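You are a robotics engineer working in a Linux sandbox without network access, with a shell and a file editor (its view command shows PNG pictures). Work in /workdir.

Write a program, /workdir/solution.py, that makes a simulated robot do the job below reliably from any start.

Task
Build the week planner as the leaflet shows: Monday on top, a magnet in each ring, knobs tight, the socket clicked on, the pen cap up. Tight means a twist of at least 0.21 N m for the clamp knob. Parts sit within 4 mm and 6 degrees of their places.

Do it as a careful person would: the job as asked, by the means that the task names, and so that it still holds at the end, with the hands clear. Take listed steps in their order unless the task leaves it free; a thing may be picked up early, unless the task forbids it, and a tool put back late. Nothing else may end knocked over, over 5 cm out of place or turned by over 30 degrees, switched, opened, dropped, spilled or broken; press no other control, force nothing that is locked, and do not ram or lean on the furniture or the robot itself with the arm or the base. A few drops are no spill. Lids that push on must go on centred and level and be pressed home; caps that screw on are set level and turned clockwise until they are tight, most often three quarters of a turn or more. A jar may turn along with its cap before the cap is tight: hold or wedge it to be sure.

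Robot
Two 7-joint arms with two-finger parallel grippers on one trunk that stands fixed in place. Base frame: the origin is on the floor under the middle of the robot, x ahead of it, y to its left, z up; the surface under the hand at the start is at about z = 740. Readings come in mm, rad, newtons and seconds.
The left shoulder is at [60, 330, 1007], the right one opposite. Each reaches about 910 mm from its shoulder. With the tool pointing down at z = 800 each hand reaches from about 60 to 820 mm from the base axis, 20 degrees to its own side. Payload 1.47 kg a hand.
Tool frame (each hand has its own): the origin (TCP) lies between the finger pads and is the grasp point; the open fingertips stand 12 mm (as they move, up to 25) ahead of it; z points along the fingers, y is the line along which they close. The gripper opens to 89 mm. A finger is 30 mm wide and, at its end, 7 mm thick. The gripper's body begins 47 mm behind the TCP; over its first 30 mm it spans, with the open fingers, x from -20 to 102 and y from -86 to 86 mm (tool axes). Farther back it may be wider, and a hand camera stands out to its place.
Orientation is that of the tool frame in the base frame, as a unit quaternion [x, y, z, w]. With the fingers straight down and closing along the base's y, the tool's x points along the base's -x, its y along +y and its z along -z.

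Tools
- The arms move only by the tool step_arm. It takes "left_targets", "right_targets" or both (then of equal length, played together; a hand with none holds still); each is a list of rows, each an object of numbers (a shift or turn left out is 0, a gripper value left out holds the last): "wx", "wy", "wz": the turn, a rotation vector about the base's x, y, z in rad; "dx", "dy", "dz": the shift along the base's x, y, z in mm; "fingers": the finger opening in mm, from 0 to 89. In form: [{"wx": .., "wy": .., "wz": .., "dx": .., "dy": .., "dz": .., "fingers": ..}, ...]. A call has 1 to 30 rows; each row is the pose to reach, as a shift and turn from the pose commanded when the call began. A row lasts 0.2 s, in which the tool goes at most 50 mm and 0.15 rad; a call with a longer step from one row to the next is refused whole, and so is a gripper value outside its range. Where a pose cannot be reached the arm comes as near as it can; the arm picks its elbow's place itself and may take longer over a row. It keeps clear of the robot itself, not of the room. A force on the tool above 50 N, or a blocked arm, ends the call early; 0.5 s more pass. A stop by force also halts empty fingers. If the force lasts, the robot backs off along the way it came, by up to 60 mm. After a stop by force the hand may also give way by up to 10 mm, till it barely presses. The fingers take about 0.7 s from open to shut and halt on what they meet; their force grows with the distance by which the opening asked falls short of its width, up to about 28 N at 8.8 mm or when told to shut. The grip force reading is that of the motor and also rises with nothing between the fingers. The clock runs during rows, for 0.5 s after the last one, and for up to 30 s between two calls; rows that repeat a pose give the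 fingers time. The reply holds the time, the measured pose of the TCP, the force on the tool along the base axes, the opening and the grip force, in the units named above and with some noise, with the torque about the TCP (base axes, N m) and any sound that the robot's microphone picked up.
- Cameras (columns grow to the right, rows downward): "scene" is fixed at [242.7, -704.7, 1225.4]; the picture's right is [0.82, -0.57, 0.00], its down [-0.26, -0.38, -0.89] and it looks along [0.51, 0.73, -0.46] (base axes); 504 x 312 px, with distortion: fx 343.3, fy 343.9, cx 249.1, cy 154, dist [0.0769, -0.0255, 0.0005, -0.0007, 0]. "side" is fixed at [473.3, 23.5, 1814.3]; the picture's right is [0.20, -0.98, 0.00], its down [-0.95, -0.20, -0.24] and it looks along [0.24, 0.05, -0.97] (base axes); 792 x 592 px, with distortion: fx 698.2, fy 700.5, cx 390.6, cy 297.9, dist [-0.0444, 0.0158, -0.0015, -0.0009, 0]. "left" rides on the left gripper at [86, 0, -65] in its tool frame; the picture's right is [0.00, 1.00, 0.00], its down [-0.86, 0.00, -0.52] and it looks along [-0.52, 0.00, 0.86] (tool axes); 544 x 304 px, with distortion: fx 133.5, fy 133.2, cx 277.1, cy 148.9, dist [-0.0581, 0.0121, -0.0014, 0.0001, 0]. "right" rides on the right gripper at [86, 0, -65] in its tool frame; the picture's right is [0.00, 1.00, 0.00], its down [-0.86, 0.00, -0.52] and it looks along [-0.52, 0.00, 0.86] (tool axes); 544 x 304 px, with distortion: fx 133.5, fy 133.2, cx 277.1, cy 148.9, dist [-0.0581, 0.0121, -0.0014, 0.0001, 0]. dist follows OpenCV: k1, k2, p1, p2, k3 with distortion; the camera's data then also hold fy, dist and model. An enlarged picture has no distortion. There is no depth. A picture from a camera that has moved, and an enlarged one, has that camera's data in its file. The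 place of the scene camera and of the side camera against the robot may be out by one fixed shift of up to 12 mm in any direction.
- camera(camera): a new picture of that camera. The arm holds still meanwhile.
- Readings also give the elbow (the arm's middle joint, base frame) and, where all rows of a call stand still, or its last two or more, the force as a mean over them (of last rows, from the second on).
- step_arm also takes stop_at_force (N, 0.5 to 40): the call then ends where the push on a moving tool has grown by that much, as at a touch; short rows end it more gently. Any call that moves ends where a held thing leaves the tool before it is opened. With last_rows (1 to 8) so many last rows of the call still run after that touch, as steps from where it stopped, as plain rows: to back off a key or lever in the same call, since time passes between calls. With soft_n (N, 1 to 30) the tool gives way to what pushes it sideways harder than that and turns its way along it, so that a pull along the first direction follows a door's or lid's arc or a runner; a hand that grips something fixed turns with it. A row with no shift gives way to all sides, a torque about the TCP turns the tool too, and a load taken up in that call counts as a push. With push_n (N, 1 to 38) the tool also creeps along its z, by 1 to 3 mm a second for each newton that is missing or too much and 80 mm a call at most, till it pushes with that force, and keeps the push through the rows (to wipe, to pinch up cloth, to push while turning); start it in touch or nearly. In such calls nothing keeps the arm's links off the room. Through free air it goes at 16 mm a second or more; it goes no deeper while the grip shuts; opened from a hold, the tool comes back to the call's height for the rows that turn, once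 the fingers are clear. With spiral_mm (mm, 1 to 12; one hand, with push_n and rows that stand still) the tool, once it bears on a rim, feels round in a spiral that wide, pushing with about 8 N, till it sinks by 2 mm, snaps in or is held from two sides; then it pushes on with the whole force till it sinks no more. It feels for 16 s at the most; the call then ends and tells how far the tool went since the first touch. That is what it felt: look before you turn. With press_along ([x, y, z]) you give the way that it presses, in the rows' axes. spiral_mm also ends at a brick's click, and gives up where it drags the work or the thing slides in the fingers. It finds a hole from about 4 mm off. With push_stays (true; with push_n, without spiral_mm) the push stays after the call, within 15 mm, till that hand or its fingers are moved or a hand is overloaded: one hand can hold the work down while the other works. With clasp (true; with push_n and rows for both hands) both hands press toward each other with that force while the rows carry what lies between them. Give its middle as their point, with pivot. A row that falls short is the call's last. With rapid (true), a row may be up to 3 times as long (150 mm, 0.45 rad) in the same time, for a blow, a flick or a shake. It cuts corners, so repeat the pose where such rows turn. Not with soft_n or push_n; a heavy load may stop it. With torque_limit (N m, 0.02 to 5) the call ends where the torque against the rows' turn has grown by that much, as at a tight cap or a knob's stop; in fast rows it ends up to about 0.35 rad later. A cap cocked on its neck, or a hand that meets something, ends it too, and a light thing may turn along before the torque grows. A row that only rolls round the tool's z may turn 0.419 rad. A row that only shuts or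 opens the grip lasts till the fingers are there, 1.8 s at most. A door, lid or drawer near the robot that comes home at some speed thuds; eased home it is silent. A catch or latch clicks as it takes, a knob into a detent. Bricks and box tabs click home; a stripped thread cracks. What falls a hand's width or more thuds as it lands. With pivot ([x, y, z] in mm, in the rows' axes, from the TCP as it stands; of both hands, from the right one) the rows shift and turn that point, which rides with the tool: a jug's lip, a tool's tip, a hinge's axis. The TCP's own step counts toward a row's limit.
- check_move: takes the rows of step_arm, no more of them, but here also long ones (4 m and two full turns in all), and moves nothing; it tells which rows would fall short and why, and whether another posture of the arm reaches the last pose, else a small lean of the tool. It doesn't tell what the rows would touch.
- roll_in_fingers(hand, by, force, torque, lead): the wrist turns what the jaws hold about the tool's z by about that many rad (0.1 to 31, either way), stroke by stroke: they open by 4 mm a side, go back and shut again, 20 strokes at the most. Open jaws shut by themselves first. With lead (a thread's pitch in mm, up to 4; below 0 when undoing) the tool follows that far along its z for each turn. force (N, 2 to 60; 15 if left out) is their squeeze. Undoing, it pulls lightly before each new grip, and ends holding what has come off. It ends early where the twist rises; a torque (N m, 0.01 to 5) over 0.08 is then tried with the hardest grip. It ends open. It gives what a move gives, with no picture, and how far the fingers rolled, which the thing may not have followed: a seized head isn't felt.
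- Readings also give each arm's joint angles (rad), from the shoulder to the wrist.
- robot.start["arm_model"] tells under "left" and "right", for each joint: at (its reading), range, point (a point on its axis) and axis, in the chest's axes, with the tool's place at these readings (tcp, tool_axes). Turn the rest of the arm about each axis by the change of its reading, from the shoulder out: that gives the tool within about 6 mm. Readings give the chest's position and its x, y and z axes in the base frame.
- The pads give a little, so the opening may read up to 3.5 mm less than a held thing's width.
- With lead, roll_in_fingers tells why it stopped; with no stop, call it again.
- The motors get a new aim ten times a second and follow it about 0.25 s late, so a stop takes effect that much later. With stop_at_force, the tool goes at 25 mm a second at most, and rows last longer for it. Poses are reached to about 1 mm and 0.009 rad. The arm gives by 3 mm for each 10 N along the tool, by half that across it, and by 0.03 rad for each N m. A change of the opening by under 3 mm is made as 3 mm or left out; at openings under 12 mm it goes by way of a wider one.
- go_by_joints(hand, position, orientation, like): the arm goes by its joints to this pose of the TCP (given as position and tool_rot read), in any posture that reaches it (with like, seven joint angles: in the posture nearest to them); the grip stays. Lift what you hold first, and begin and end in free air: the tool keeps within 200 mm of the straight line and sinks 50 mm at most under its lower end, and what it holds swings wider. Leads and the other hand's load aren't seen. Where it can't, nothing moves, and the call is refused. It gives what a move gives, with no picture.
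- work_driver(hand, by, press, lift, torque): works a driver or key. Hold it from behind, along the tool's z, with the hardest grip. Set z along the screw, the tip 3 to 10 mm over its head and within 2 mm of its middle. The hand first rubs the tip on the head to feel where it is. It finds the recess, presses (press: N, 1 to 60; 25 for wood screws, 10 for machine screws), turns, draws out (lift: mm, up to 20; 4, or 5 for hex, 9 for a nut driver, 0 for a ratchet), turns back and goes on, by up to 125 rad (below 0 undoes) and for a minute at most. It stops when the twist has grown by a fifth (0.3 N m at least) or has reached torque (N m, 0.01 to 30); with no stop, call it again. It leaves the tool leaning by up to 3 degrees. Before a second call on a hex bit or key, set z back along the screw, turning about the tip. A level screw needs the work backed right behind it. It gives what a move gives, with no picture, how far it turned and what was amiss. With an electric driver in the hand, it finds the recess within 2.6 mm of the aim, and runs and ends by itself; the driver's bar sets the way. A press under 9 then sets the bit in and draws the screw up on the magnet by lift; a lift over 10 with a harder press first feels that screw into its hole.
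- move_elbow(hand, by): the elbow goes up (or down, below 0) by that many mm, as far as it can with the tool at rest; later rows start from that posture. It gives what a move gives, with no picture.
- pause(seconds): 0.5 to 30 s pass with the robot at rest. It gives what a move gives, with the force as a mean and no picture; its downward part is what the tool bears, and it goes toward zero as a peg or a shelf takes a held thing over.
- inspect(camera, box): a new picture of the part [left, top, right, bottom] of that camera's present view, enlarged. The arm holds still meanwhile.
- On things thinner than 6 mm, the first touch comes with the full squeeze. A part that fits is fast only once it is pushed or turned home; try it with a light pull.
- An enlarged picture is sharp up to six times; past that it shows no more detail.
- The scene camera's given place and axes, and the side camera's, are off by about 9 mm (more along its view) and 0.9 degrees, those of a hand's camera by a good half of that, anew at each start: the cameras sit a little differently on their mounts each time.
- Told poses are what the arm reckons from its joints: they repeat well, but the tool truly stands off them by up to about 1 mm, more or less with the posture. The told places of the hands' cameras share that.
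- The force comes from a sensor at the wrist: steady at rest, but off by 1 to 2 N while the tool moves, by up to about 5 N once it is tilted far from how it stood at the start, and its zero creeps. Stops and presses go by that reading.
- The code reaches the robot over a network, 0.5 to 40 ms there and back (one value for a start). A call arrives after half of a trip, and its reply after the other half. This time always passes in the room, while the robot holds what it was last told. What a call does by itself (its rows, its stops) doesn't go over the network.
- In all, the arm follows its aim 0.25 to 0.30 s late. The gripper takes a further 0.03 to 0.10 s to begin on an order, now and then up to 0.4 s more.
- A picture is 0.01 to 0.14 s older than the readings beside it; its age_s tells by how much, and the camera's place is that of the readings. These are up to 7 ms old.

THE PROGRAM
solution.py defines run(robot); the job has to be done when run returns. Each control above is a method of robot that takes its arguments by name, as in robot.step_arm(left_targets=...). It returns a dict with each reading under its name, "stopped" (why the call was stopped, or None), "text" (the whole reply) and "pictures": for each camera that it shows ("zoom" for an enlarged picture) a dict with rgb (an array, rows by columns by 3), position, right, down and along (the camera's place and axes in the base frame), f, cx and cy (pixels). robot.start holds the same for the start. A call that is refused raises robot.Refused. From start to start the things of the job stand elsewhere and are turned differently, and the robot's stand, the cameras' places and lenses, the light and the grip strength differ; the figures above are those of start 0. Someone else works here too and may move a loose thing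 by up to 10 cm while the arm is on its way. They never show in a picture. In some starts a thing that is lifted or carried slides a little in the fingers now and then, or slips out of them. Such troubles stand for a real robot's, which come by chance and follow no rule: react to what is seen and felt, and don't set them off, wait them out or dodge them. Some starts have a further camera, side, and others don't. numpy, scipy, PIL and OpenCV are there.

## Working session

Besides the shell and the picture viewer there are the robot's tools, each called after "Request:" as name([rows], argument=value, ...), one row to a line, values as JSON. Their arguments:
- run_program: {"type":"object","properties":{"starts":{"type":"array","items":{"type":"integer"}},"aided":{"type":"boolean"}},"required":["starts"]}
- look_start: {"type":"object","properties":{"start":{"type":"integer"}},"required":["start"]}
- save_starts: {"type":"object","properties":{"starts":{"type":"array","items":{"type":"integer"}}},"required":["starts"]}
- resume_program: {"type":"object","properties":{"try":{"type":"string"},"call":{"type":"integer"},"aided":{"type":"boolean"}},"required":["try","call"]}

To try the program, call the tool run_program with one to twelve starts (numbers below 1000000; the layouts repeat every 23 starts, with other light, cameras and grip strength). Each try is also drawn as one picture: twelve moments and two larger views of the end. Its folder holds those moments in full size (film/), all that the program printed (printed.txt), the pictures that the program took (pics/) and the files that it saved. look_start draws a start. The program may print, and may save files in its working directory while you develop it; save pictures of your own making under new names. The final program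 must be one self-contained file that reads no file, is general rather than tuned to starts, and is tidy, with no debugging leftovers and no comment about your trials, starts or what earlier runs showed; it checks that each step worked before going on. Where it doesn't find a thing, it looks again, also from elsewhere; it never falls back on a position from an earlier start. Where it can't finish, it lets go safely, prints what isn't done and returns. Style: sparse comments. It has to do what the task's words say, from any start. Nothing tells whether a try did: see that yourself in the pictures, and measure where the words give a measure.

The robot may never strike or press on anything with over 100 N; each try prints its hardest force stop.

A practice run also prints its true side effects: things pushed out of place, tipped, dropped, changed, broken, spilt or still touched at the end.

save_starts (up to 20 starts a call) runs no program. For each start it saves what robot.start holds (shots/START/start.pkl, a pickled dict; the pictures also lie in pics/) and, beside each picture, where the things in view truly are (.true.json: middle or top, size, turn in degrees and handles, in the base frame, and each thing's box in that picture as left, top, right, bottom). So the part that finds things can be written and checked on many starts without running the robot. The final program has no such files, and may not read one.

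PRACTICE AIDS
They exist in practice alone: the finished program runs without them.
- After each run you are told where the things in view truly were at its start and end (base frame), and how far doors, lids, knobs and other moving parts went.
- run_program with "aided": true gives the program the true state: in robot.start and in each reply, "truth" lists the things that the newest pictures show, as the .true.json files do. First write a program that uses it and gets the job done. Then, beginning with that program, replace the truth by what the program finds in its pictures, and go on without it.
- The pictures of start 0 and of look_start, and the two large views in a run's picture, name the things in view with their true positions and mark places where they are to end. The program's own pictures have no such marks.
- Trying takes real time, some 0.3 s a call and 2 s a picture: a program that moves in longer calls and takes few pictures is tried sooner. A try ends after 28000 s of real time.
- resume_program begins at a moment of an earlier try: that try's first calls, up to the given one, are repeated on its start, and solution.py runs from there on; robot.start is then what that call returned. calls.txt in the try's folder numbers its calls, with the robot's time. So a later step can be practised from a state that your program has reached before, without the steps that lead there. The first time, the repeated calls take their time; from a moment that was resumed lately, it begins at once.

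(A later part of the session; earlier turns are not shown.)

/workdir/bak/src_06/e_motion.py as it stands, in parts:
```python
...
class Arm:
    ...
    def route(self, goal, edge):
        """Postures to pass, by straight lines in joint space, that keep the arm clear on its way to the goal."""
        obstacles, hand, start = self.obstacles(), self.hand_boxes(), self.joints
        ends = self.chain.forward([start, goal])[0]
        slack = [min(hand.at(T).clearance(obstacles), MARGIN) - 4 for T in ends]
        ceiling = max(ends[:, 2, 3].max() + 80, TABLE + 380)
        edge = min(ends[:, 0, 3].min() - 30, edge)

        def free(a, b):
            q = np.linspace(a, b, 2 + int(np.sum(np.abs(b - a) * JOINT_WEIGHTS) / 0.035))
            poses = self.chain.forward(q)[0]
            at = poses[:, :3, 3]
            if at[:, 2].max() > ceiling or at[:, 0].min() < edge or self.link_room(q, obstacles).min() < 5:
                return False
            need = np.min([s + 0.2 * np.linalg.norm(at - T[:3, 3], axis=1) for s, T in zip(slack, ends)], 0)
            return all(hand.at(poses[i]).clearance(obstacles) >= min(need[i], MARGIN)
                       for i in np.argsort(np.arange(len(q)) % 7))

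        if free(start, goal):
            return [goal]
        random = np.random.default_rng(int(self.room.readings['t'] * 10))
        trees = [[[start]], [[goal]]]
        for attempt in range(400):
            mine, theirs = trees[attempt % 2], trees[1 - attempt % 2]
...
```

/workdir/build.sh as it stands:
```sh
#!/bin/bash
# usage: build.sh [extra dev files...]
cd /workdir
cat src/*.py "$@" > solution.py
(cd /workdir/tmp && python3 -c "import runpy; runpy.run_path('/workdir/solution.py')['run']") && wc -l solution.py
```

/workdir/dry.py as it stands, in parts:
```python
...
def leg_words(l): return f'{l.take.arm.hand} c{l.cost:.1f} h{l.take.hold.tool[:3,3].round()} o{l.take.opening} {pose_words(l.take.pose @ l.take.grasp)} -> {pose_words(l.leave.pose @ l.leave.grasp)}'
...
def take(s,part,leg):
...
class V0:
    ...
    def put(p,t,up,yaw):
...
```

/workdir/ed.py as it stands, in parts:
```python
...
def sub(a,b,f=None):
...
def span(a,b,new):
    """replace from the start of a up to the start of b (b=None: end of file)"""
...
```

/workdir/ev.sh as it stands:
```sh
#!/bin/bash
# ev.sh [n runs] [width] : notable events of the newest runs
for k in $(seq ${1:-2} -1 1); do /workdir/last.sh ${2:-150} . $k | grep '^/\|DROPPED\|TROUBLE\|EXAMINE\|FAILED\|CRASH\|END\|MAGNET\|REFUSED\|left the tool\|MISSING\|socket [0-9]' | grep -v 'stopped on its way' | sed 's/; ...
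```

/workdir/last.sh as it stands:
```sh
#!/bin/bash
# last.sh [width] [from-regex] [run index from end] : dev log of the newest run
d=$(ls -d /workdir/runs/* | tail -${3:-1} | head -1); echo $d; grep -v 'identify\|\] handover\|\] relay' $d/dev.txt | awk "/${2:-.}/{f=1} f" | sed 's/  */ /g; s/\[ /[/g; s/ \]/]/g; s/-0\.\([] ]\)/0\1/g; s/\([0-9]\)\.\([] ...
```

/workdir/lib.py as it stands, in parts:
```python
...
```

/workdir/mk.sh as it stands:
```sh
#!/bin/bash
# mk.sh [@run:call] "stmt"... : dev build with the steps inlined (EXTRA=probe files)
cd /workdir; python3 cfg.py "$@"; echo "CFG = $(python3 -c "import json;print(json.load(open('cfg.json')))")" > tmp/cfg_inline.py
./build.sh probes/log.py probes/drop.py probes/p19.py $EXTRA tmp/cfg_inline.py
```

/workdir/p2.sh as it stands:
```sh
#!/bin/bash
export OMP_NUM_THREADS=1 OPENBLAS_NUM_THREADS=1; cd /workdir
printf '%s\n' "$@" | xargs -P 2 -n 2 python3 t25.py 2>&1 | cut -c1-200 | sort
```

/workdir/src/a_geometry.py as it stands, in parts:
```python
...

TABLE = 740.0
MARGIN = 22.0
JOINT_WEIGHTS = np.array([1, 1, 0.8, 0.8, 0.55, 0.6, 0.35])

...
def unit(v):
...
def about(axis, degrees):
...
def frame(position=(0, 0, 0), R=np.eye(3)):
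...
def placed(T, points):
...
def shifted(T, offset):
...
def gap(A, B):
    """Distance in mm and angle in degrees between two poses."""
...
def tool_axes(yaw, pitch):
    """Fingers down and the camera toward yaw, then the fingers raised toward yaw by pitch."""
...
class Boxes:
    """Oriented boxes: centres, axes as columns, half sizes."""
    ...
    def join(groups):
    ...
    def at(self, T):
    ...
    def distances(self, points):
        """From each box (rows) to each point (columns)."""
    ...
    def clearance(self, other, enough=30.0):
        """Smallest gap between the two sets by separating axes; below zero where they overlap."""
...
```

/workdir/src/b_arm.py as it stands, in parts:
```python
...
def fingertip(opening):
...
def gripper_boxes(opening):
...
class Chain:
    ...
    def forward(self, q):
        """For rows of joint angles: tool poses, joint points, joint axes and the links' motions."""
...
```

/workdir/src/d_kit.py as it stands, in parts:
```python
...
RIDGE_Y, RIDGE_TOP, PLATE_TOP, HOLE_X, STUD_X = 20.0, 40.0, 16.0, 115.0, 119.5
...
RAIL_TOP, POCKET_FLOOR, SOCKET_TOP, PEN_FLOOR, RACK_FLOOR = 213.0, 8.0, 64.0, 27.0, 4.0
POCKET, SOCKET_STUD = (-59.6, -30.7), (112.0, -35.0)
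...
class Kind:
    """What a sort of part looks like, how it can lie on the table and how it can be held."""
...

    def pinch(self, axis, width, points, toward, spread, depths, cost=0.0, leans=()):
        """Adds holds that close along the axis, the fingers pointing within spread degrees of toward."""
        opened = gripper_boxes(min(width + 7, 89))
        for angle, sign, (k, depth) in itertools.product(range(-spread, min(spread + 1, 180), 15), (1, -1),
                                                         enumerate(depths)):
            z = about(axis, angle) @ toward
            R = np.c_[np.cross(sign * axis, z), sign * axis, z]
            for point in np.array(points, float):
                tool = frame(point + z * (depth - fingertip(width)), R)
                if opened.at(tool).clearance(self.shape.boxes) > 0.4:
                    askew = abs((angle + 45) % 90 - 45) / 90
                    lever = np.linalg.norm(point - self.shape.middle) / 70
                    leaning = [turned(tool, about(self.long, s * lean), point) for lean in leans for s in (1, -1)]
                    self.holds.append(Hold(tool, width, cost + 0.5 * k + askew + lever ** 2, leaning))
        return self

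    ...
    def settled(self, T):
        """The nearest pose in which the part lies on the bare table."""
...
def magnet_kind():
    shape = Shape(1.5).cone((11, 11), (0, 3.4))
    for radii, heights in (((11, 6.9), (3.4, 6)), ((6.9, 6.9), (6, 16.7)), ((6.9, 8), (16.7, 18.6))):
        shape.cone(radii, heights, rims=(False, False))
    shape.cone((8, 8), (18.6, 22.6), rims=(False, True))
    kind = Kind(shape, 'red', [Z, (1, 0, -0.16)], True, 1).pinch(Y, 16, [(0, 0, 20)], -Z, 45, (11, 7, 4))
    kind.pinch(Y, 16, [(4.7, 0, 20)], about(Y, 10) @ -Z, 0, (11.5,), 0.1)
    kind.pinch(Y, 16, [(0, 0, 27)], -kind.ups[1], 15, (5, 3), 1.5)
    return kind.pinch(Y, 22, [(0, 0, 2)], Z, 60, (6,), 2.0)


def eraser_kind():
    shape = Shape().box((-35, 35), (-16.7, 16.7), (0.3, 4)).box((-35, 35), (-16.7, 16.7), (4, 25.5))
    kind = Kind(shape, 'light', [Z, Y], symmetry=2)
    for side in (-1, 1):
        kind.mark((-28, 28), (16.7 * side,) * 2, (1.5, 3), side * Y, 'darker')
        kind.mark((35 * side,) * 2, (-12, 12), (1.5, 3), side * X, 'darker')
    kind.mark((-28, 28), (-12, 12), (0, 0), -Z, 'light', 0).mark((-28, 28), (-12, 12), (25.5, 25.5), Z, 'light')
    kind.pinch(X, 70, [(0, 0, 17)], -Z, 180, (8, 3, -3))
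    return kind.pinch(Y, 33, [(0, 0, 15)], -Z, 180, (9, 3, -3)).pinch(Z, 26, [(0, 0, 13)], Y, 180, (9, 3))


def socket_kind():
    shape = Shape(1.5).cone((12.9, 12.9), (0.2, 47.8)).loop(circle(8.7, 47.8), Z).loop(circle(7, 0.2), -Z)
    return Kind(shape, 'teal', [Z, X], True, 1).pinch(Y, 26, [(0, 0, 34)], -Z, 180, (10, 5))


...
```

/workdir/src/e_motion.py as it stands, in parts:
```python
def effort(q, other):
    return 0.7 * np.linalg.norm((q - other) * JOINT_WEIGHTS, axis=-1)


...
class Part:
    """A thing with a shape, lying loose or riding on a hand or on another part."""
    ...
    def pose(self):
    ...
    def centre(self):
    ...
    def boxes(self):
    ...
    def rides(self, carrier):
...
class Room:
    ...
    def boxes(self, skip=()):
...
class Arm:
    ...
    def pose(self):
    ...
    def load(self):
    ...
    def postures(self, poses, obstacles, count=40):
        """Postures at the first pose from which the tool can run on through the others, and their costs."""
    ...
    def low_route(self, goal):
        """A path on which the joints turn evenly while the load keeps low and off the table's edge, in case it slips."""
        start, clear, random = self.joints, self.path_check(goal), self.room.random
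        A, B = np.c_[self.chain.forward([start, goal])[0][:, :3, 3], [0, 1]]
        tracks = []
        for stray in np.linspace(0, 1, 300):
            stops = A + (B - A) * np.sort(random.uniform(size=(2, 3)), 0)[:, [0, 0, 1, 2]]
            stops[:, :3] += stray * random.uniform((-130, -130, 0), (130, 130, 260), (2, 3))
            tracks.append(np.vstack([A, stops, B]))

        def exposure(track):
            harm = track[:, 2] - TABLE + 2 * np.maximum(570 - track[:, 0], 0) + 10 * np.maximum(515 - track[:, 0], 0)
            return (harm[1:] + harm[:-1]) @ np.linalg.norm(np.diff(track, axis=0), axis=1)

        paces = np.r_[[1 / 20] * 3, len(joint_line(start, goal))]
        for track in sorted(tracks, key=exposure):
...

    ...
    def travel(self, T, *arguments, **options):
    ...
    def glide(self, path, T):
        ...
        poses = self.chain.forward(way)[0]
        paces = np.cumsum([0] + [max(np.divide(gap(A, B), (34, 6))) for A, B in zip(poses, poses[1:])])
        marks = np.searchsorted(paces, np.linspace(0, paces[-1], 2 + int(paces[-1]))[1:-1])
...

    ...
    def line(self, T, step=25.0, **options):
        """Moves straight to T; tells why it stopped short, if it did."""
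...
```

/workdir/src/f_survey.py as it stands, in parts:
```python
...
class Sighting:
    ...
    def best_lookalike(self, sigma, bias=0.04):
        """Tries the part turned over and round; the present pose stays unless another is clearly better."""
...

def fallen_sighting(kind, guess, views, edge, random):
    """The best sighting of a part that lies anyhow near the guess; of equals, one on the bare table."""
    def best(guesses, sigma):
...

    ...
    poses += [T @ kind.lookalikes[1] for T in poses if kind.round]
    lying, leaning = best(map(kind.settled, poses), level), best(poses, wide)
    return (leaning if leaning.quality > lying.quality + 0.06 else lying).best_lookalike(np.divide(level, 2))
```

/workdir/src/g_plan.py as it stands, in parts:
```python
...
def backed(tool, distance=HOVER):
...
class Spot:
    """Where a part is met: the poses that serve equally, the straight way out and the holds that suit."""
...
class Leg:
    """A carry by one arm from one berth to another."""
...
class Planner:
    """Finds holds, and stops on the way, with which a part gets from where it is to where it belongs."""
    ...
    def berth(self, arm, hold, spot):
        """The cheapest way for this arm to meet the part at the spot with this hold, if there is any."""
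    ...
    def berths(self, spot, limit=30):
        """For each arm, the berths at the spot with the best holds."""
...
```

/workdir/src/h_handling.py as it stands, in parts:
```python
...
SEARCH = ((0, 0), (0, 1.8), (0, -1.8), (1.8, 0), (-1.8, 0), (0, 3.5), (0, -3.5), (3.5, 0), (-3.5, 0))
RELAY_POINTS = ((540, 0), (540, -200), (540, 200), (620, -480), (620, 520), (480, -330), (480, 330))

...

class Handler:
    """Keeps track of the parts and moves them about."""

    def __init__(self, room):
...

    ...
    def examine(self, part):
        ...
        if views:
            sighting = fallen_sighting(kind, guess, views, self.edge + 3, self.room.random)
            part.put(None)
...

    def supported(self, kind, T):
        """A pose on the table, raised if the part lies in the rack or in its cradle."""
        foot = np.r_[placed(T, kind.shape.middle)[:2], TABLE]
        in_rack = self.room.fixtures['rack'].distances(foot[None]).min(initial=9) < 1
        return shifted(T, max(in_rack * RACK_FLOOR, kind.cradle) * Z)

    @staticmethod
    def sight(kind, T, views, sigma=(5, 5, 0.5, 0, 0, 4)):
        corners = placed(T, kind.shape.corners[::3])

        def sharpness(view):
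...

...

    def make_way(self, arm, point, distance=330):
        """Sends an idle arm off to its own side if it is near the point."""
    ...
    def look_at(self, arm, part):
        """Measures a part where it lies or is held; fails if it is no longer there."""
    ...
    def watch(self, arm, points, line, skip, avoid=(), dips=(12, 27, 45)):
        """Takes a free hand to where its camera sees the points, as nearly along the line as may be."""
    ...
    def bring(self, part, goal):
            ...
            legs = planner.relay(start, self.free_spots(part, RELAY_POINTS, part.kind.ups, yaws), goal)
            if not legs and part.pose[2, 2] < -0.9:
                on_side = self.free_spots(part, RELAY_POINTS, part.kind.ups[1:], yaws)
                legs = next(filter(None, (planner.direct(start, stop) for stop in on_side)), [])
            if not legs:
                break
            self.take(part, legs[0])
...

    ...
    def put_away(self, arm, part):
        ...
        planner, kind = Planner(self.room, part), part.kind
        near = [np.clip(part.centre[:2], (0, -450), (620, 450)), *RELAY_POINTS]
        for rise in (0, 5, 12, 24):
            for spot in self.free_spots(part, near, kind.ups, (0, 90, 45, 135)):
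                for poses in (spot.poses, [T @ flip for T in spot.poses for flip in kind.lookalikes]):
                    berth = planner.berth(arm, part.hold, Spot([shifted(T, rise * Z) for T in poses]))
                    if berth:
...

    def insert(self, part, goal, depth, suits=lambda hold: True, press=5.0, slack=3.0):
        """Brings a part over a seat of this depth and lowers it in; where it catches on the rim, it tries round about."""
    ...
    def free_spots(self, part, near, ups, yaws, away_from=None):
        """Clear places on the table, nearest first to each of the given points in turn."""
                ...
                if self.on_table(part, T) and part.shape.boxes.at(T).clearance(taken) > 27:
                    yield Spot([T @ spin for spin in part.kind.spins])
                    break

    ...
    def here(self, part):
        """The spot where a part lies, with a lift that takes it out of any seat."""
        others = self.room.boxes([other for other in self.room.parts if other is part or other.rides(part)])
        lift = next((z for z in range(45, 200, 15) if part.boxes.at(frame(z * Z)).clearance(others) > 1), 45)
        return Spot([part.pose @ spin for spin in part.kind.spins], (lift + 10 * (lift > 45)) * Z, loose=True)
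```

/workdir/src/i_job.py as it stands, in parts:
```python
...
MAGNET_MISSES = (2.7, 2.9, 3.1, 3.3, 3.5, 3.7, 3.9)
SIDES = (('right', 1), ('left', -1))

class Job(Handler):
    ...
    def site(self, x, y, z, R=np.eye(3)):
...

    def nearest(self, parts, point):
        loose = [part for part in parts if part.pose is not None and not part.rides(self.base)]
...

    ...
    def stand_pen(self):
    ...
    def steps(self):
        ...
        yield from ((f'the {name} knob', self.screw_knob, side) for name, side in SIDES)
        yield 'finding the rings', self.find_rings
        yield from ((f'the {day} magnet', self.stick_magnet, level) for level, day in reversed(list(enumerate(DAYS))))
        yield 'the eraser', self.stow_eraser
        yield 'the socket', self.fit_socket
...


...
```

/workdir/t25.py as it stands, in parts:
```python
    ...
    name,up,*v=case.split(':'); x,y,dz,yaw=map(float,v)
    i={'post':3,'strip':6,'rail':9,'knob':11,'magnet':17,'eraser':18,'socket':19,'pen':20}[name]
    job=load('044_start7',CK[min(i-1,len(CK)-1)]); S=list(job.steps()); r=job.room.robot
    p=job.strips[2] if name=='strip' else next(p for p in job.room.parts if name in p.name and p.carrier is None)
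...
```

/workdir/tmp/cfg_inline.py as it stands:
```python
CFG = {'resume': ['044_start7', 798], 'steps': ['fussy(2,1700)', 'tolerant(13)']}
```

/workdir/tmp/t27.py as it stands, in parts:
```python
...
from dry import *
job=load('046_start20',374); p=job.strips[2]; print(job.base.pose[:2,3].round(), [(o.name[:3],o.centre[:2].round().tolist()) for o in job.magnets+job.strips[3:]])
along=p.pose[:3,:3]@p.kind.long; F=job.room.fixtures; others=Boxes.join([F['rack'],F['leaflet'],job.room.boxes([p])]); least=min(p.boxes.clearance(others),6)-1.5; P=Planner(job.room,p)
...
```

```bash
cd /workdir && python3 - <<'E'
from ed import *
span("    def supported(self, kind, T):","    @staticmethod\n    def sight(",'''    def supported(self, kind, T):
        """A pose on the table, raised if the part lies in the rack, on the base or in its cradle."""
        foot, base = np.r_[placed(T, kind.shape.middle)[:2], TABLE - 1.5], self.room.parts[0]
        floors = [(self.room.fixtures['rack'], RACK_FLOOR)]
        if base.pose is not None and not kind.slender:
            floors += [(base.boxes, height) for height in (POCKET_FLOOR, PLATE_TOP, RIDGE_TOP)]
        heights = [height for boxes, height in floors if boxes.distances(foot[None] + height * Z).min(initial=9) < 0.1]
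        return shifted(T, max([kind.cradle, *heights]) * Z)

''')
sub("fallen_sighting(kind, guess, views, self.edge + 3, self.room.random)","fallen_sighting(kind, guess, views, self.edge + 3, self.room.random, self.supported)")
sub("def fallen_sighting(kind, guess, views, edge, random):","def fallen_sighting(kind, guess, views, edge, random, supported):")
sub("of equals, one on the bare table.","of equals, one that lies level.")
sub('''    lying, leaning = best(map(kind.settled, poses), level), best(poses, wide)
    return (leaning if leaning.quality > lying.quality + 0.06 else lying).best_lookalike(np.divide(level, 2))''',
'''    lying, leaning = best([supported(kind, kind.settled(T)) for T in poses], level), best(poses, wide)
    lead = 0.06 if kind.slender else 0.12
    return (leaning if leaning.quality > lying.quality + lead else lying).best_lookalike(np.divide(level, 2))''')
span("        A, B = np.c_[self.chain.forward([start, goal])[0][:, :3, 3], [0, 1]]","        paces = np.r_[[1 / 20] * 3",'''        ends = self.chain.forward([start, goal])[0]
        (A, B), twist, tracks = np.c_[ends[:, :3, 3], [0, 1]], gap(*ends)[1], []
        for stray in np.linspace(0, 1, 400):
            stops = A + (B - A) * np.sort(random.uniform(size=(2, 3)), 0)[:, [0, 0, 1, 2]]
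            stops[:, :3] += stray * random.uniform((-130, -130, 0), (130, 130, 260 * stray), (2, 3))
            tracks.append(np.vstack([A, stops, B]))

        def exposure(track):
            steps, (x, _, z, _) = np.diff(track, axis=0), np.linspace(track[:-1], track[1:], 4).T
            harm = np.exp((TABLE_EDGE - x) / np.maximum(0.8 * (z - TABLE), 25)) + (z - TABLE) / 600
            return harm.mean(1) @ np.maximum(np.linalg.norm(steps[:, :3], axis=1) / PACE[0], steps[:, 3] * twist / PACE[1])

''')
sub("max(np.divide(gap(A, B), (34, 6)))","max(np.divide(gap(A, B), PACE))")
sub("TABLE = 740.0\nMARGIN = 22.0\n","TABLE, TABLE_EDGE = 740.0, 490.0\nMARGIN = 22.0\nPACE = (34.0, 6.0)\n")
sub("    kind.pinch(Y, 16, [(0, 0, 27)], -kind.ups[1], 15, (5, 3), 1.5)\n","    kind.pinch(Y, 16, [(0, 0, 27)], -kind.ups[1], 30, (5, 3, 0), 1.5).pinch(Z, 23, [(0, 0, 11.3)], X, 0, (5, 2), 2.5)\n")
sub('''        lift = next((z for z in range(45, 200, 15) if part.boxes.at(frame(z * Z)).clearance(others) > 1), 45)''',
'''        lifts = range(30 if part.kind.round else 45, 200, 15)
        lift = next((z for z in lifts if part.boxes.at(frame(z * Z)).clearance(others) > 1), 45)''')
sub("                    yield Spot([T @ spin for spin in part.kind.spins])","                    yield Spot([T @ spin for spin in part.kind.spins], (30 if part.kind.round else 45) * Z)")
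sub("Spot([shifted(T, rise * Z) for T in poses]))","Spot([shifted(T, rise * Z) for T in poses], spot.lift))")
s=open('src/h_handling.py').read()
s=s.replace("        near = [np.clip(part.centre[:2], (0, -450), (620, 450)), *RELAY_POINTS]\n","").replace("self.free_spots(part, near, ","self.free_spots(part, places_near(part), ")
s=s.replace("\n\nclass Handler:",'''

def places_near(part):
    return [np.clip(part.centre[:2], (600, -450), (x, 450)) for x in (680, 600)] + list(RELAY_POINTS)


class Handler:''')
open('src/h_handling.py','w').write(s)
sub("    def nearest(self, parts, point):",'''    def push_back(self):
        """Slides the planner back from the table's edge, over which a small part that slips would roll."""
        base, fixtures, back = self.base, self.room.fixtures, self.base.pose[:3, 1]
        planner = [part for part in self.room.parts if part is base or part.rides(base)]
        others = Boxes.join([fixtures['rack'], fixtures['leaflet'], self.room.boxes(planner)])
        free = itertools.takewhile(lambda d: base.boxes.at(frame(d * back)).clearance(others) > 12,
                                   np.arange(30, FINAL_X - base.centre[0], 10))
        way = max(free, default=0) * back
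        for pitch, arm in itertools.product((70, 60, 80), self.room.arms if way.any() else ()):
            R, obstacles = tool_axes(90, pitch), arm.obstacles(planner)
            tool = self.site(*((0, 1, RIDGE_TOP) - R @ (3, 0, fingertip(89))), R)
            poses = [backed(tool), tool, shifted(tool, way)]
            if gripper_boxes(89).at(poses[2]).clearance(obstacles) > 5 and len(arm.postures(poses, obstacles)[1]):
                self.make_way(arm.other, base.centre)
                arm.travel(poses[0], poses[1:2], opening=89)
                arm.line(backed(tool, 10))
                arm.line(poses[2], 4, stop_at_force=25)
                base.put(shifted(base.pose, max((arm.pose - tool)[:3, 3] @ back, 0) * back))
                arm.line(backed(arm.aim))
                self.watch(arm, placed(base.pose, base.kind.inner), unit(back - Z), [base], dips=(45, 60))
                return self.look_at(arm, base)

    def nearest(self, parts, point):''')
sub("        yield 'finding the rings', self.find_rings\n","        yield 'finding the rings', self.find_rings\n        yield 'pushing the planner back', self.push_back\n")
sub("SIDES = (","FINAL_X = 735.0\nSIDES = (")
E
./build.sh; sed -i 's/p=job.strips\[2\]; print/p=job.strips[2]; p.put(p.pose); print/' tmp/t27.py; python3 tmp/t27.py | sed -n '4,6p;12,13p'; (python3 dry.py 20 v > tmp/dry20.txt 2>&1 &  python3 dry.py 10 v > tmp/dry10.txt 2>&1; wait); tail -1 tmp/dry10.txt; awk '/STEP 13/{p=1} p' tmp/dry20.txt | ./sq | sed 's/ x\[[^]]*\]//g' | cut -c1-170
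```

```text
2254 solution.py
-260 bbbbboOOOOOOOOOOO
-240 bbbbboOeeeeeeOOOt
-220 bbbboOOeeeeeewOwt
220 bbboOeeeeeeeeettt
240 bbboeeeeeeeeeettt
10 [734.  12.] 1:4 2:2 11:2 nolow:3 500 68s
 STEP 13 pushing the planner back
 STEP 14 the Monday magnet
 TAKE magnet left c4.6 h[7 0 33] o29 [515 2 773] z[0.17 -0.04 -0.98] -> [718 2 908] z[0.98 0 0.17]
 glide magnet 0.1s len 347/198 z [63 71 79 89 119 168] minx 515 calls 2 hops [0]
 STEP 15 the Tuesday magnet
 TAKE magnet right c4.7 h[7 0 33] o36 [511 40 773] z[0.09 0.15 -0.98] -> [718 36 892] z[0.98 0 -0.17]
 glide magnet 0.0s len 289/194 z [63 70 77 85 103 152] minx 511 calls 4 hops [0, 0]
 STEP 16 the Wednesday magnet
 TAKE magnet right c4.5 h[0 0 33] o36 [587 -160 773] z[0 0 -1] -> [718 -34 855] z[1 0 0]
 glide magnet 0.1s len 176/166 z [63 67 69 71 91 115] minx 587 calls 2 hops [0]
 STEP 17 the Thursday magnet
 TAKE magnet left c5.0 h[0 0 33] o36 [527 240 773] z[0 0 -1] -> [718 72 825] z[1 0 0]
 glide magnet 0.1s len 236/230 z [63 64 64 64 79 85] minx 527 calls 8 hops [0, 0, 0, 0]
 STEP 18 the Friday magnet
 TAKE magnet right c5.8 h[7 0 33] o36 [522 -155 773] z[0.12 -0.12 -0.98] -> [718 2 802] z[0.98 0 -0.17]
 glide magnet 0.4s len 234/225 z [63 64 64 65 71 62] minx 522 calls 10 hops [0, 0, 0, 0, 0]
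 STEP 19 the eraser
 TAKE eraser right c8.0 h[-23 0 28] o53 [885 -339 768] z[0.7 -0.51 -0.5] -> [524 -160 768] z[0.87 0 -0.5]
 glide eraser 0.0s len 404/403 z [73 73 74 74 73 73] minx 524 calls 6 hops [0, 0, 0]
 TAKE eraser left c6.4 h[0 -4 31] o89 [547 -156 771] z[0 -0.26 -0.97] -> [699 96 779] z[0.26 0 -0.97]
 glide eraser 0.6s len 300/294 z [76 77 76 75 74 72] minx 547 calls 4 hops [0, 0]
 STEP 20 the socket
 TAKE socket right c3.2 h[-12 0 41] o46 [681 -341 781] z[0.61 -0.61 -0.5] -> [687 -76 797] z[0.87 0 -0.5]
 glide socket 0.0s len 268/266 z [71 73 75 77 82 90] minx 679 calls 2 hops [0]
 STEP 21 the pen
 TAKE pen left c7.5 h[20 0 67] o24 [820 320 771] z[0.26 0 -0.97] -> [685 -62 834] z[0.71 -0.71 0]
 no low route
 no low route
 no low route
 no low route
 glide pen RRT len 1230/416 z [60 300 309 178 151 156] minx 514 calls 8 hops [0, 0, 0, 0]
20 [734 36] 1:4 2:2 6:2 11:2 19:2 nolow:21 short:21 564 73s
```

```bash
cd /workdir && cat > tmp/t28.py <<'E'
import sys; sys.path.insert(0,'/workdir'); sys.argv.append('v')
from dry import *
import dry as D
D.say=lambda *a: print(*[str(x).replace('  ',' ') for x in a]) if 'glide' in a[0] or a[0]=='TAKE' else None
for y in (5,36,70,110):
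    job=load('044_start7',798); job.base.put(frame((734,y,TABLE),about(Z,-90)))
    for l,m in enumerate(job.magnets): m.put(job.strips[l].pose@job.rings[l],job.base)
    job.eraser.put(job.site(*POCKET,POCKET_FLOOR),job.base); job.socket.put(job.site(*SOCKET_STUD,PLATE_TOP),job.base)
    job.stand_pen(); print(y,set(job.room.robot.notes))
E
python3 tmp/t28.py | ./sq | cut -c1-190
```

```text
TAKE pen left c7.9 h[-23 0 67] o29 [817 320 772] z[0.26 0 -0.97] x[0 -1 0] -> [682 -90 834] z[0.71 -0.71 0] x[0 0 1]
 glide pen 4.6s len 712/442 z [62 189 305 287 248 156] minx 643 calls 10 hops [0, 0, 0, 0, 0]
5 {'nolow:'}
TAKE pen left c7.9 h[-23 0 67] o29 [817 320 772] z[0.26 0 -0.97] x[0 -1 0] -> [682 -59 834] z[0.71 -0.71 0] x[0 0 1]
 glide pen RRT len 1059/413 z [62 187 151 310 331 156] minx 670 calls 12 hops [0, 0, 0, 67, 66, 68, 67, 0]
36 {'nolow:', 'short:'}
TAKE pen left c7.9 h[-23 0 67] o29 [817 320 772] z[0.26 0 -0.97] x[0 -1 0] -> [682 -25 834] z[0.71 -0.71 0] x[0 0 1]
 glide pen RRT len 1206/383 z [62 181 255 324 345 156] minx 670 calls 6 hops [0, 0, 0]
70 {'nolow:'}
TAKE pen left c6.2 h[23 0 67] o29 [817 320 772] z[0.26 0 -0.97] x[0 1 0] -> [620 520 771] z[0 0 -1] x[-1 0 0]
 glide pen 0.6s len 288/281 z [62 73 75 75 68 61] minx 620 calls 2 hops [0]
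TAKE pen left c5.6 h[-20 0 82] o36 [635 520 768] z[0 0 -1] x[1 0 0] -> [685 12 849] z[0.71 -0.71 0] x[0 0 1]
 glide pen 2.9s len 549/522 z [58 102 145 159 165 171] minx 589 calls 8 hops [0, 0, 0, 0]
110 set()
```

```bash
cd /workdir && cat > tmp/t29.py <<'E'
import sys; sys.path.insert(0,'/workdir')
from dry import *
for x,y in ((734,36),(700,36),(620,36)):
    job=load('044_start7',798); job.base.put(frame((x,y,TABLE),about(Z,-90)))
    for l,m in enumerate(job.magnets): m.put(job.strips[l].pose@job.rings[l],job.base)
    job.eraser.put(job.site(*POCKET,POCKET_FLOOR),job.base); job.socket.put(job.site(*SOCKET_STUD,PLATE_TOP),job.base)
    p=job.pen; goal=job.site(*SOCKET_STUD,PEN_FLOOR); spot=Spot([goal@s for s in p.kind.spins],62*Z); P=Planner(job.room,p); st=job.here(p)
    legs=[Leg(P.berth(a,h,st),P.berth(a,h,spot)) for h in P.holds for a in job.room.arms if P.berth(a,h,st) and P.berth(a,h,spot)]
    print(x,len(legs),len(P.berths(st,99)),len(P.berths(spot,99)))
    for l in sorted(legs,key=lambda l:l.cost)[:4]:
        e=effort(l.take.postures[:,None],l.leave.postures); i,j=np.unravel_index(e.argmin(),e.shape)
        print(' ',leg_words(l),'\n     %.1f'%e.min(),l.take.postures[i].round(1),l.leave.postures[j].round(1))
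E
python3 tmp/t29.py | ./sq | cut -c1-150
```

```text
734 4 8 148
 left c7.9 h[-23 0 67] o29 [817 320 772] z[0.26 0 -0.97] x[0 -1 0] -> [682 -59 834] z[0.71 -0.71 0] x[0 0 1] 
 1.6 [-0.1 1.1 0.2 1 -0.2 0.8 -1.5] [-0.3 1.2 0.9 1.7 2.5 0.7 2.7]
 left c7.9 h[23 0 67] o29 [817 320 772] z[0.26 0 -0.97] x[0 -1 0] -> [682 -59 834] z[0.71 -0.71 0] x[0 0 1] 
 1.6 [-0.1 1.1 0.2 1 -0.2 0.8 -1.5] [-0.3 1.2 0.9 1.7 2.5 0.7 2.7]
 left c7.9 h[23 0 82] o29 [817 305 772] z[0.26 0 -0.97] x[0 -1 0] -> [682 -59 849] z[0.71 -0.71 0] x[0 0 1] 
 1.0 [-2.7 -1.3 2.2 0.9 1.1 1 -1.9] [-2.2 -0.9 2.6 1.8 2.9 1.1 -2.7]
 left c7.9 h[-23 0 82] o29 [817 305 772] z[0.26 0 -0.97] x[0 -1 0] -> [682 -59 849] z[0.71 -0.71 0] x[0 0 1] 
 1.0 [-2.7 -1.3 2.2 0.9 1.1 1 -1.9] [-2.2 -0.9 2.6 1.8 2.9 1.1 -2.7]
700 4 8 148
 left c7.8 h[-23 0 67] o29 [817 320 772] z[0.26 0 -0.97] x[0 -1 0] -> [648 -59 834] z[0.71 -0.71 0] x[0 0 1] 
 1.6 [-0.1 1.1 0.2 1 -0.2 0.8 -1.5] [-0.3 1.1 0.9 1.8 2.6 0.8 2.7]
 left c7.8 h[23 0 67] o29 [817 320 772] z[0.26 0 -0.97] x[0 -1 0] -> [648 -59 834] z[0.71 -0.71 0] x[0 0 1] 
 1.6 [-0.1 1.1 0.2 1 -0.2 0.8 -1.5] [-0.3 1.1 0.9 1.8 2.6 0.8 2.7]
 left c7.8 h[23 0 82] o29 [817 305 772] z[0.26 0 -0.97] x[0 -1 0] -> [648 -59 849] z[0.71 -0.71 0] x[0 0 1] 
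 1.0 [-0.3 1.2 0.7 0.9 -0.8 0.9 -1.2] [-0.4 1.8 1.2 1.9 -0.6 -0.8 -1.2]
 left c7.8 h[-23 0 82] o29 [817 305 772] z[0.26 0 -0.97] x[0 -1 0] -> [648 -59 849] z[0.71 -0.71 0] x[0 0 1] 
 1.0 [-0.3 1.2 0.7 0.9 -0.8 0.9 -1.2] [-0.4 1.8 1.2 1.9 -0.6 -0.8 -1.2]
620 4 8 168
 left c7.6 h[-23 0 82] o29 [817 305 772] z[0.26 0 -0.97] x[0 -1 0] -> [562 -76 849] z[1 0 0] x[0 0 1] 
 1.3 [-0.4 1.4 1.2 0.9 -1.4 1.2 -1.1] [0.2 1 0.9 2 -2.6 1.8 2.4]
 left c7.6 h[23 0 82] o29 [817 305 772] z[0.26 0 -0.97] x[0 -1 0] -> [562 -76 849] z[1 0 0] x[0 0 1] 
 1.3 [-0.4 1.4 1.2 0.9 -1.4 1.2 -1.1] [0.2 1 0.9 2 -2.6 1.8 2.4]
 left c7.8 h[23 0 67] o29 [817 320 772] z[0.26 0 -0.97] x[0 -1 0] -> [562 -70 834] z[0.97 -0.26 0] x[0 0 1] 
 1.5 [-0.4 1.3 1 0.9 -1.1 1 -1.2] [0.3 0.8 0.6 2.1 -2.7 1.5 2.7]
 left c7.8 h[-23 0 67] o29 [817 320 772] z[0.26 0 -0.97] x[0 -1 0] -> [562 -70 834] z[0.97 -0.26 0] x[0 0 1] 
 1.5 [-0.4 1.3 1 0.9 -1.1 1 -1.2] [0.3 0.8 0.6 2.1 -2.7 1.5 2.7]
```

```bash
cd /workdir && python3 - <<'E'
from ed import *
sub('''    return 0.7 * np.linalg.norm((q - other) * JOINT_WEIGHTS, axis=-1)''','''    change = q - other
    whirl = np.maximum(np.abs(change[..., 4] + change[..., 6]) - 3, 0)
    return 0.7 * np.linalg.norm(change * JOINT_WEIGHTS, axis=-1) + 0.3 * whirl''')
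E
python3 tmp/t28.py | ./sq | grep -v TAKE | cut -c1-190; sed -i "s/'magnet':17,'eraser':18,'socket':19,'pen':20/'magnet':18,'eraser':19,'socket':20,'pen':21/; s/; S=list(job.steps()); r=job.room.robot/; S=list(job.steps()); r=job.room.robot\n    if i>13: job.base.put(frame((734,20,TABLE),about(Z,-90))); [m.put(job.strips[l+1].pose@job.rings[l+1],job.base) for l,m in enumerate(job.magnets[1:])]/" t25.py; ls runs/044_start7/ck* | tr '\n' ' ' | sed 's/runs.044_start7.//g'; sed -i 's/CK\[min(i-1,len(CK)-1)\]/min(CK[min(i-1,len(CK)-1)],798)/' t25.py; ./p2.sh magnet:s:705:20:16:{0,45,90,135,180} magnet:s:720:-40:16:{0,90,180} magnet:z:710:20:16:0 magnet:-z:620:20:0:0 magnet:s:660:20:0:{0,90,180} magnet:s:609:240:0:{0,90} magnet:s:850:-50:0:{0,90} magnet:s:704:80:8:90
```

```text
 glide pen 3.4s len 621/442 z [62 162 207 251 204 156] minx 602 calls 6 hops [0, 0, 0]
5 set()
 glide pen 4.6s len 814/413 z [62 221 306 307 269 156] minx 626 calls 6 hops [0, 0, 0]
36 {'nolow:'}
 glide pen RRT len 847/383 z [62 223 313 334 283 156] minx 653 calls 10 hops [0, 0, 0, 0, 0]
70 {'nolow:'}
 glide pen 0.6s len 288/281 z [62 73 75 75 68 61] minx 620 calls 2 hops [0]
 glide pen 1.4s len 537/522 z [58 92 145 155 163 171] minx 619 calls 10 hops [0, 0, 0, 0, 0]
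110 set()
ck_1019.pkl ck_211.pkl ck_263.pkl ck_32.pkl ck_324.pkl ck_384.pkl ck_468.pkl ck_547.pkl ck_599.pkl ck_649.pkl ck_711.pkl ck_792.pkl ck_798.pkl ck_853.pkl ck_907.pkl ck_963.pkl ck_98.pkl magnet:-z:620:20:0:0 clr 30 there is no way to bring the magnet to its place 0 12s
magnet:s:609:240:0:0 clr 30 ok 2 3s
magnet:s:609:240:0:90 clr 30 ok 2 4s
magnet:s:660:20:0:0 clr 2 the magnet is out of reach 0 1s
magnet:s:660:20:0:180 clr 1 ok 2 3s
magnet:s:660:20:0:90 clr 3 the magnet is out of reach 0 1s
magnet:s:704:80:8:90 clr -0 the magnet is out of reach 0 1s
magnet:s:705:20:16:0 clr -0 the magnet is out of reach 0 1s
magnet:s:705:20:16:135 clr -0 the magnet is out of reach 0 1s
magnet:s:705:20:16:180 clr -0 ok 2 2s
magnet:s:705:20:16:45 clr -0 the magnet is out of reach 0 1s
magnet:s:705:20:16:90 clr -0 the magnet is out of reach 0 1s
magnet:s:720:-40:16:0 clr -0 the magnet is out of reach 0 1s
magnet:s:720:-40:16:180 clr -0 the magnet is out of reach 0 1s
magnet:s:720:-40:16:90 clr -0 the magnet is out of reach 0 1s
magnet:s:850:-50:0:0 clr 30 the magnet is out of reach 0 0s
magnet:s:850:-50:0:90 clr 30 the magnet is out of reach 0 0s
magnet:z:710:20:16:0 clr 0 ok 2 3s
```

```bash
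cd /workdir && python3 - <<'E'
from ed import *
sub('''depths, cost=0.0, leans=()):
        """Adds holds that close along the axis, the fingers pointing within spread degrees of toward."""''','''depths, cost=0.0, leans=(), corner=0):
        """Adds holds that close along the axis, the fingers pointing within spread degrees of toward.

        With corner, the part is held that far off the middle of the pads, so that slanting fingers clear the table.
        """''')
sub('''            for point in np.array(points, float):
                tool = frame(point + z * (depth - fingertip(width)), R)''','''            for point, aside in itertools.product(np.array(points, float), {corner, -corner}):
                tool = frame(point + R @ (aside, 0, depth - fingertip(width)), R)''')
span("    kind.pinch(Y, 16, [(0, 0, 27)], -kind.ups[1]","\n\ndef eraser_kind",'''    kind.pinch(Y, 16, [(0, 0, 27)], -kind.ups[1], 30, (5, 3, 0), 1.5).pinch(Y, 22, [(0, 0, 2)], Z, 60, (6,), 2.0)
    kind.pinch(Y, 16, [(0, 0, 20.5)], -Z, 75, (2,), 2.5, corner=11).pinch(Y, 22, [(0, 0, 2)], Z, 75, (3,), 2.5, corner=9)
    return kind.pinch(Z, 23, [(0, 0, 11.3)], X, 0, (3, 1), 2.5, corner=11)
''')
sub('''    return Kind(shape, 'teal', [Z, X], True, 1).pinch(Y, 26, [(0, 0, 34)], -Z, 180, (10, 5))''','''    kind = Kind(shape, 'teal', [Z, X], True, 1).pinch(Y, 26, [(0, 0, 34)], -Z, 180, (10, 5))
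    return kind.pinch(Y, 26, [(0, 0, 24)], X, 60, (4,), 2.5, corner=8).pinch(Z, 48, [(0, 0, 24)], X, 0, (5,), 3.0, corner=7)''')
sub('''            if not legs and part.pose[2, 2] < -0.9:
                on_side = self.free_spots(part, RELAY_POINTS, part.kind.ups[1:], yaws)''','''            if not legs:
                on_side = self.free_spots(part, RELAY_POINTS, part.kind.ups[-1:], yaws)''')
sub("random.uniform((-130, -130, 0), (130, 130, 260 * stray), (2, 3))","random.uniform((-190, -130, 0), (130, 130, 260 * stray), (2, 3))")
sub("RELAY_POINTS = ((540, 0), (540, -200), (540, 200),","RELAY_POINTS = ((640, -220), (600, 0), (540, 0), (540, -200), (540, 200),")
E
python3 tmp/t28.py | ./sq | grep -v TAKE | cut -c1-190;  ./p2.sh magnet:s:705:20:16:{0,45,90,135} magnet:s:720:-40:16:{0,90,180} magnet:-z:620:20:0:0 magnet:s:660:20:0:{0,90} magnet:s:820:-250:0:{0,90} magnet:s:704:80:8:90 socket:x:705:0:16:{0,90} socket:x:650:0:0:90 socket:x:860:-250:0:{0,90}
```

```text
 glide pen 3.7s len 679/442 z [62 158 205 251 203 156] minx 546 calls 6 hops [0, 0, 0]
5 set()
 glide pen 3.1s len 625/413 z [62 143 188 153 154 156] minx 613 calls 8 hops [0, 0, 0, 0]
36 set()
 glide pen 3.8s len 603/383 z [62 176 180 181 168 156] minx 616 calls 12 hops [0, 0, 0, 0, 0, 0]
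70 {'nolow:'}
 glide pen 0.7s len 310/281 z [62 85 87 77 69 61] minx 620 calls 2 hops [0]
 glide pen 1.3s len 550/522 z [58 133 140 150 160 171] minx 635 calls 10 hops [0, 0, 0, 0, 0]
110 set()
magnet:-z:620:20:0:0 clr 30 ok 3 14s
magnet:s:660:20:0:0 clr 2 ok 2 5s
magnet:s:660:20:0:90 clr 3 ok 2 4s
magnet:s:704:80:8:90 clr -0 ok 2 4s
magnet:s:705:20:16:0 clr -0 ok 2 5s
magnet:s:705:20:16:135 clr -0 ok 2 3s
magnet:s:705:20:16:45 clr -0 ok 3 10s
magnet:s:705:20:16:90 clr -0 ok 2 5s
magnet:s:720:-40:16:0 clr -0 ok 2 4s
magnet:s:720:-40:16:180 clr -0 ok 2 3s
magnet:s:720:-40:16:90 clr -0 the magnet is out of reach 0 2s
magnet:s:820:-250:0:0 clr 14 ok 2 5s
magnet:s:820:-250:0:90 clr 15 ok 2 7s
socket:x:650:0:0:90 clr 11 ok 2 4s
socket:x:705:0:16:0 clr -0 ok 2 4s
socket:x:705:0:16:90 clr -0 ok 2 4s
socket:x:860:-250:0:0 clr -6 the eraser cannot be moved aside 0 18s
socket:x:860:-250:0:90 clr -16 the eraser cannot be moved aside 0 19s
```

```bash
cd /workdir && cp -r src bak/src_13b; ./mk.sh "whole()"
```

```text
2520 solution.py
```

Request:
run_program(starts=[10,20], aided=true)

```text
start 10: the program ran to its end; ended at 1830 s after 1291 calls; force stops 0; side effects: none; picture: runs/069_start10/film.png
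truly, at the start (base frame, mm): planner base middle [765.0, 61.0, 760.0], turned -98.0 degrees; grooved post middle [729.0, -162.0, 751.0], turned -84.0 degrees; grooved post middle [690.0, -214.0, 751.0], turned -91.0 degrees; head rail middle [713.0, -274.0, 750.0], turned -5.0 degrees; day strip middle [716.0, 355.0, 759.0], turned -90.0 degrees; pin magnet middle [602.0, 134.0, 751.0], turned -94.0 degrees; day strip middle [566.0, 308.0, 755.0], turned -79.0 degrees; pin magnet middle [651.0, 59.0, 751.0], turned -57.0 degrees; day strip middle [778.0, 349.0, 755.0], turned -97.0 degrees; pin magnet middle [521.0, 86.0, 751.0], turned -81.0 degrees; day strip middle [644.0, 355.0, 759.0], turned -90.0 degrees; pin magnet middle [607.0, -47.0, 751.0], turned -75.0 degrees; day strip middle [680.0, 355.0, 759.0], turned -90.0 degrees; pin magnet middle [535.0, -12.0, 751.0], turned -63.0 degrees; planner pen middle [825.0, 320.0, 751.0], turned -180.0 degrees; mini eraser middle [770.0, -376.0, 753.0], turned 9.0 degrees
truly, at the end (base frame, mm): planner base middle [728.0, 12.0, 760.0], turned -93.0 degrees; grooved post middle [741.0, -104.0, 856.0], turned 87.0 degrees; grooved post middle [754.0, 126.0, 856.0], turned -94.0 degrees; head rail middle [748.0, 11.0, 944.0], turned 87.0 degrees; day strip middle [748.0, 12.0, 795.0], turned -93.0 degrees; pin magnet middle [732.0, -22.0, 798.0], turned -94.0 degrees; day strip middle [748.0, 12.0, 825.0], turned -93.0 degrees; pin magnet middle [736.0, 50.0, 828.0], turned -93.0 degrees; day strip middle [748.0, 12.0, 855.0], turned -93.0 degrees; pin magnet middle [733.0, 11.0, 885.0], turned 86.0 degrees; day strip middle [748.0, 10.0, 885.0], turned -93.0 degrees; pin magnet middle [729.0, -58.0, 856.0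], turned -93.0 degrees; day strip middle [747.0, 11.0, 915.0], turned -93.0 degrees; pin magnet middle [731.0, -24.0, 916.0], turned -94.0 degrees; planner pen middle [687.0, -98.0, 835.0], turned -79.0 degrees; mini eraser middle [700.0, 74.0, 761.0], turned 87.0 degrees
The week planner is built.

start 20: the program ran to its end; ended at 2332 s after 1770 calls; force stops 0; side effects: none; picture: runs/069_start20/film.png
truly, at the start (base frame, mm): planner base middle [701.0, 28.0, 760.0], turned -93.0 degrees; grooved post middle [751.0, -145.0, 751.0], turned -93.0 degrees; grooved post middle [673.0, -227.0, 751.0], turned -89.0 degrees; head rail middle [694.0, -285.0, 750.0], turned -5.0 degrees; day strip middle [716.0, 355.0, 759.0], turned -90.0 degrees; pin magnet middle [514.0, 46.0, 751.0], turned -87.0 degrees; day strip middle [575.0, 337.0, 755.0], turned -93.0 degrees; pin magnet middle [592.0, -10.0, 751.0], turned -88.0 degrees; day strip middle [786.0, 342.0, 743.0], turned -95.0 degrees; pin magnet middle [552.0, 84.0, 751.0], turned -99.0 degrees; day strip middle [624.0, 350.0, 759.0], turned -92.0 degrees; pin magnet middle [522.0, 0.0, 751.0], turned -82.0 degrees; day strip middle [680.0, 355.0, 759.0], turned -90.0 degrees; pin magnet middle [575.0, 33.0, 751.0], turned -122.0 degrees; planner pen middle [825.0, 320.0, 751.0], turned -180.0 degrees; mini eraser middle [904.0, -353.0, 753.0], turned -36.0 degrees
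truly, at the end (base frame, mm): planner base middle [722.0, 43.0, 760.0], turned -91.0 degrees; grooved post middle [741.0, -72.0, 856.0], turned 89.0 degrees; grooved post middle [744.0, 157.0, 856.0], turned -91.0 degrees; head rail middle [742.0, 42.0, 944.0], turned 89.0 degrees; day strip middle [742.0, 41.0, 795.0], turned -91.0 degrees; pin magnet middle [727.0, 43.0, 884.0], turned 89.0 degrees; day strip middle [742.0, 41.0, 825.0], turned -91.0 degrees; pin magnet middle [727.0, 7.0, 796.0], turned 89.0 degrees; day strip middle [742.0, 42.0, 855.0], turned -91.0 degrees; pin magnet middle [728.0, 79.0, 827.0], turned -90.0 degrees; day strip middle [742.0, 41.0, 885.0], turned -91.0 degrees; pin magnet middle [727.0, 6.0, 915.0], turned -91.0 degrees; day strip middle [742.0, 42.0, 915.0], turned -91.0 degrees; pin magnet middle [726.0, -30.0, 857.0], turned -90.0 degrees; planner pen middle [685.0, -70.0, 835.0], turned -59.0 degrees; mini eraser middle [692.0, 102.0, 761.0], turned 89.0 degrees
The week planner is built.
```

```bash
cd /workdir; ./ev.sh 2 400 | ./sq | sed 's/ g-\?[0-9.]* F[-0-9.,]*//g' | cut -c1-210 | head -50; grep -h STEP runs/069_start20/dev.txt | awk '{printf "%s:%s ", $3, $NF}'
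```

```text
/workdir/runs/069_start10
[127] EXAMINE base True [703 63 762] up [0 0 1] moved [1 0] q [0.62] [36, 37, 38] true[0.5 -1 -1.3] y-97 t0 mm 0.30 13s
[140] EXAMINE magnet True [523 260 751] up [0 0 1] moved [1 0] q [0.56] [39, 40, 41] true[0.1 -0.1 0.7] y-94 t0 mm 0.30 16s
[815] MAGNET 4 L33ON P3.1 [-11 0.3 1] t90 base true[1.2 0.1 -0.2] y-93 t0
[846] MAGNET 3 L33ON P-2.6 [-13 -35.7 30.9] t89 base true[1.1 0.1 -0.2] y-93 t0
[850] TROUBLE the magnet has fallen off
[883] EXAMINE magnet True [698 13 765] up [0.99 0 -0.17] moved [1 1] q [0.55] [140, 141, 142] true[0.1 -0.5 1] y-97 t100 mm 0.30 16s
[988] MAGNET 3 R33- ON P3.0 [-11 0.3 -0.1] t91 base true[0.9 -0.9 -0.2] y-93 t0
[1037] MAGNET 2 R33- ON P-1.0 [-11.4 0.3 1] t90 base true[0.3 -0.5 -0.2] y-93 t0
[1076] MAGNET 1 L33ON P0.0 [-12 -0.1 2.9] t90 base true[0.6 0.4 -0.2] y-93 t0
[1109] MAGNET 0 L33ON P0.1 [-12.1 -0.2 3] t91 base true[0.7 -0.4 -0.2] y-93 t0
[1233] socket 1 3:100.9 6:100.5 7:100.3 8:99.9 9:99.8 12:99.5 13:99.3 14:99.3 16:99.1 17:98.9 18:98.8 20:97.7 21:97.6 23:97.3 24:97.2 25:97.1 23:92.5
[1291] END t 1830 real 2048
/workdir/runs/069_start20
[124] TROUBLE the post lies another way round
[155] EXAMINE post True [751 -145 751] up [0 -1 0] moved [187 180] q [0.47] [41, 42, 43] true[-0.2 0 -0.1] y-93 t90 mm 0.16 21s
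[865] MAGNET 4 L33- ON P-0.1 [-12 -0.6 1] t90 base true[0.6 -0.4 -0.3] y-92 t0
[873] TROUBLE the magnet is not where it was
[903] EXAMINE magnet True [632 44 751] up [0 0 1] moved [0 95] q [0.62] [139, 140, 141] true[-0.4 -0.5 0.7] y-91 t0 mm 0.30 14s
[1223] MAGNET 3 L33- - - - - - R33- - - - - - R33- ON P-0.5 [-11 0.9 -1.1] t90 base true[-0.3 0.2 -0.3] y-92 t0
[1256] MAGNET 2 R33ON P-1.7 [-11.9 0.4 2] t90 base true[0.4 0.2 -0.3] y-92 t0
[1313] MAGNET 1 L33- ON P0.3 [-11.2 -0.1 2.9] t91 base true[-0.7 -0.1 -0.3] y-92 t0
[1361] MAGNET 1 L33ON P-2.2 [-11.6 0 -3.1] t90 base true[-0.5 0.4 -0.3] y-91 t0
[1409] MAGNET 1 L33ON P0.1 [-11.4 0 1.9] t90 base true[-0.3 0 -0.3] y-91 t0
[1567] MAGNET 0 R33- R33- R33- R33ON P0.9 [-11.5 1.5 1] t90 base true[-0.2 0.9 -0.3] y-91 t0
[1713] socket 1 4:100.2 4:100.0 6:99.7 8:99.3 9:99.1 10:98.8 12:98.8 14:98.6 15:98.3 16:98.2 18:97.4 20:97.2 21:96.8 22:96.7 24:96.4 26:96.3 23:92.5
[1770] END t 2332 real 2630
0:1 1:34 2:130 3:268 4:337 5:406 6:483 7:598 8:665 9:721 10:776 11:1040 12:1401 13:1407 14:1430 15:1481 16:1884 17:1917 18:2085 19:2291 20:2383 21:2545 
```

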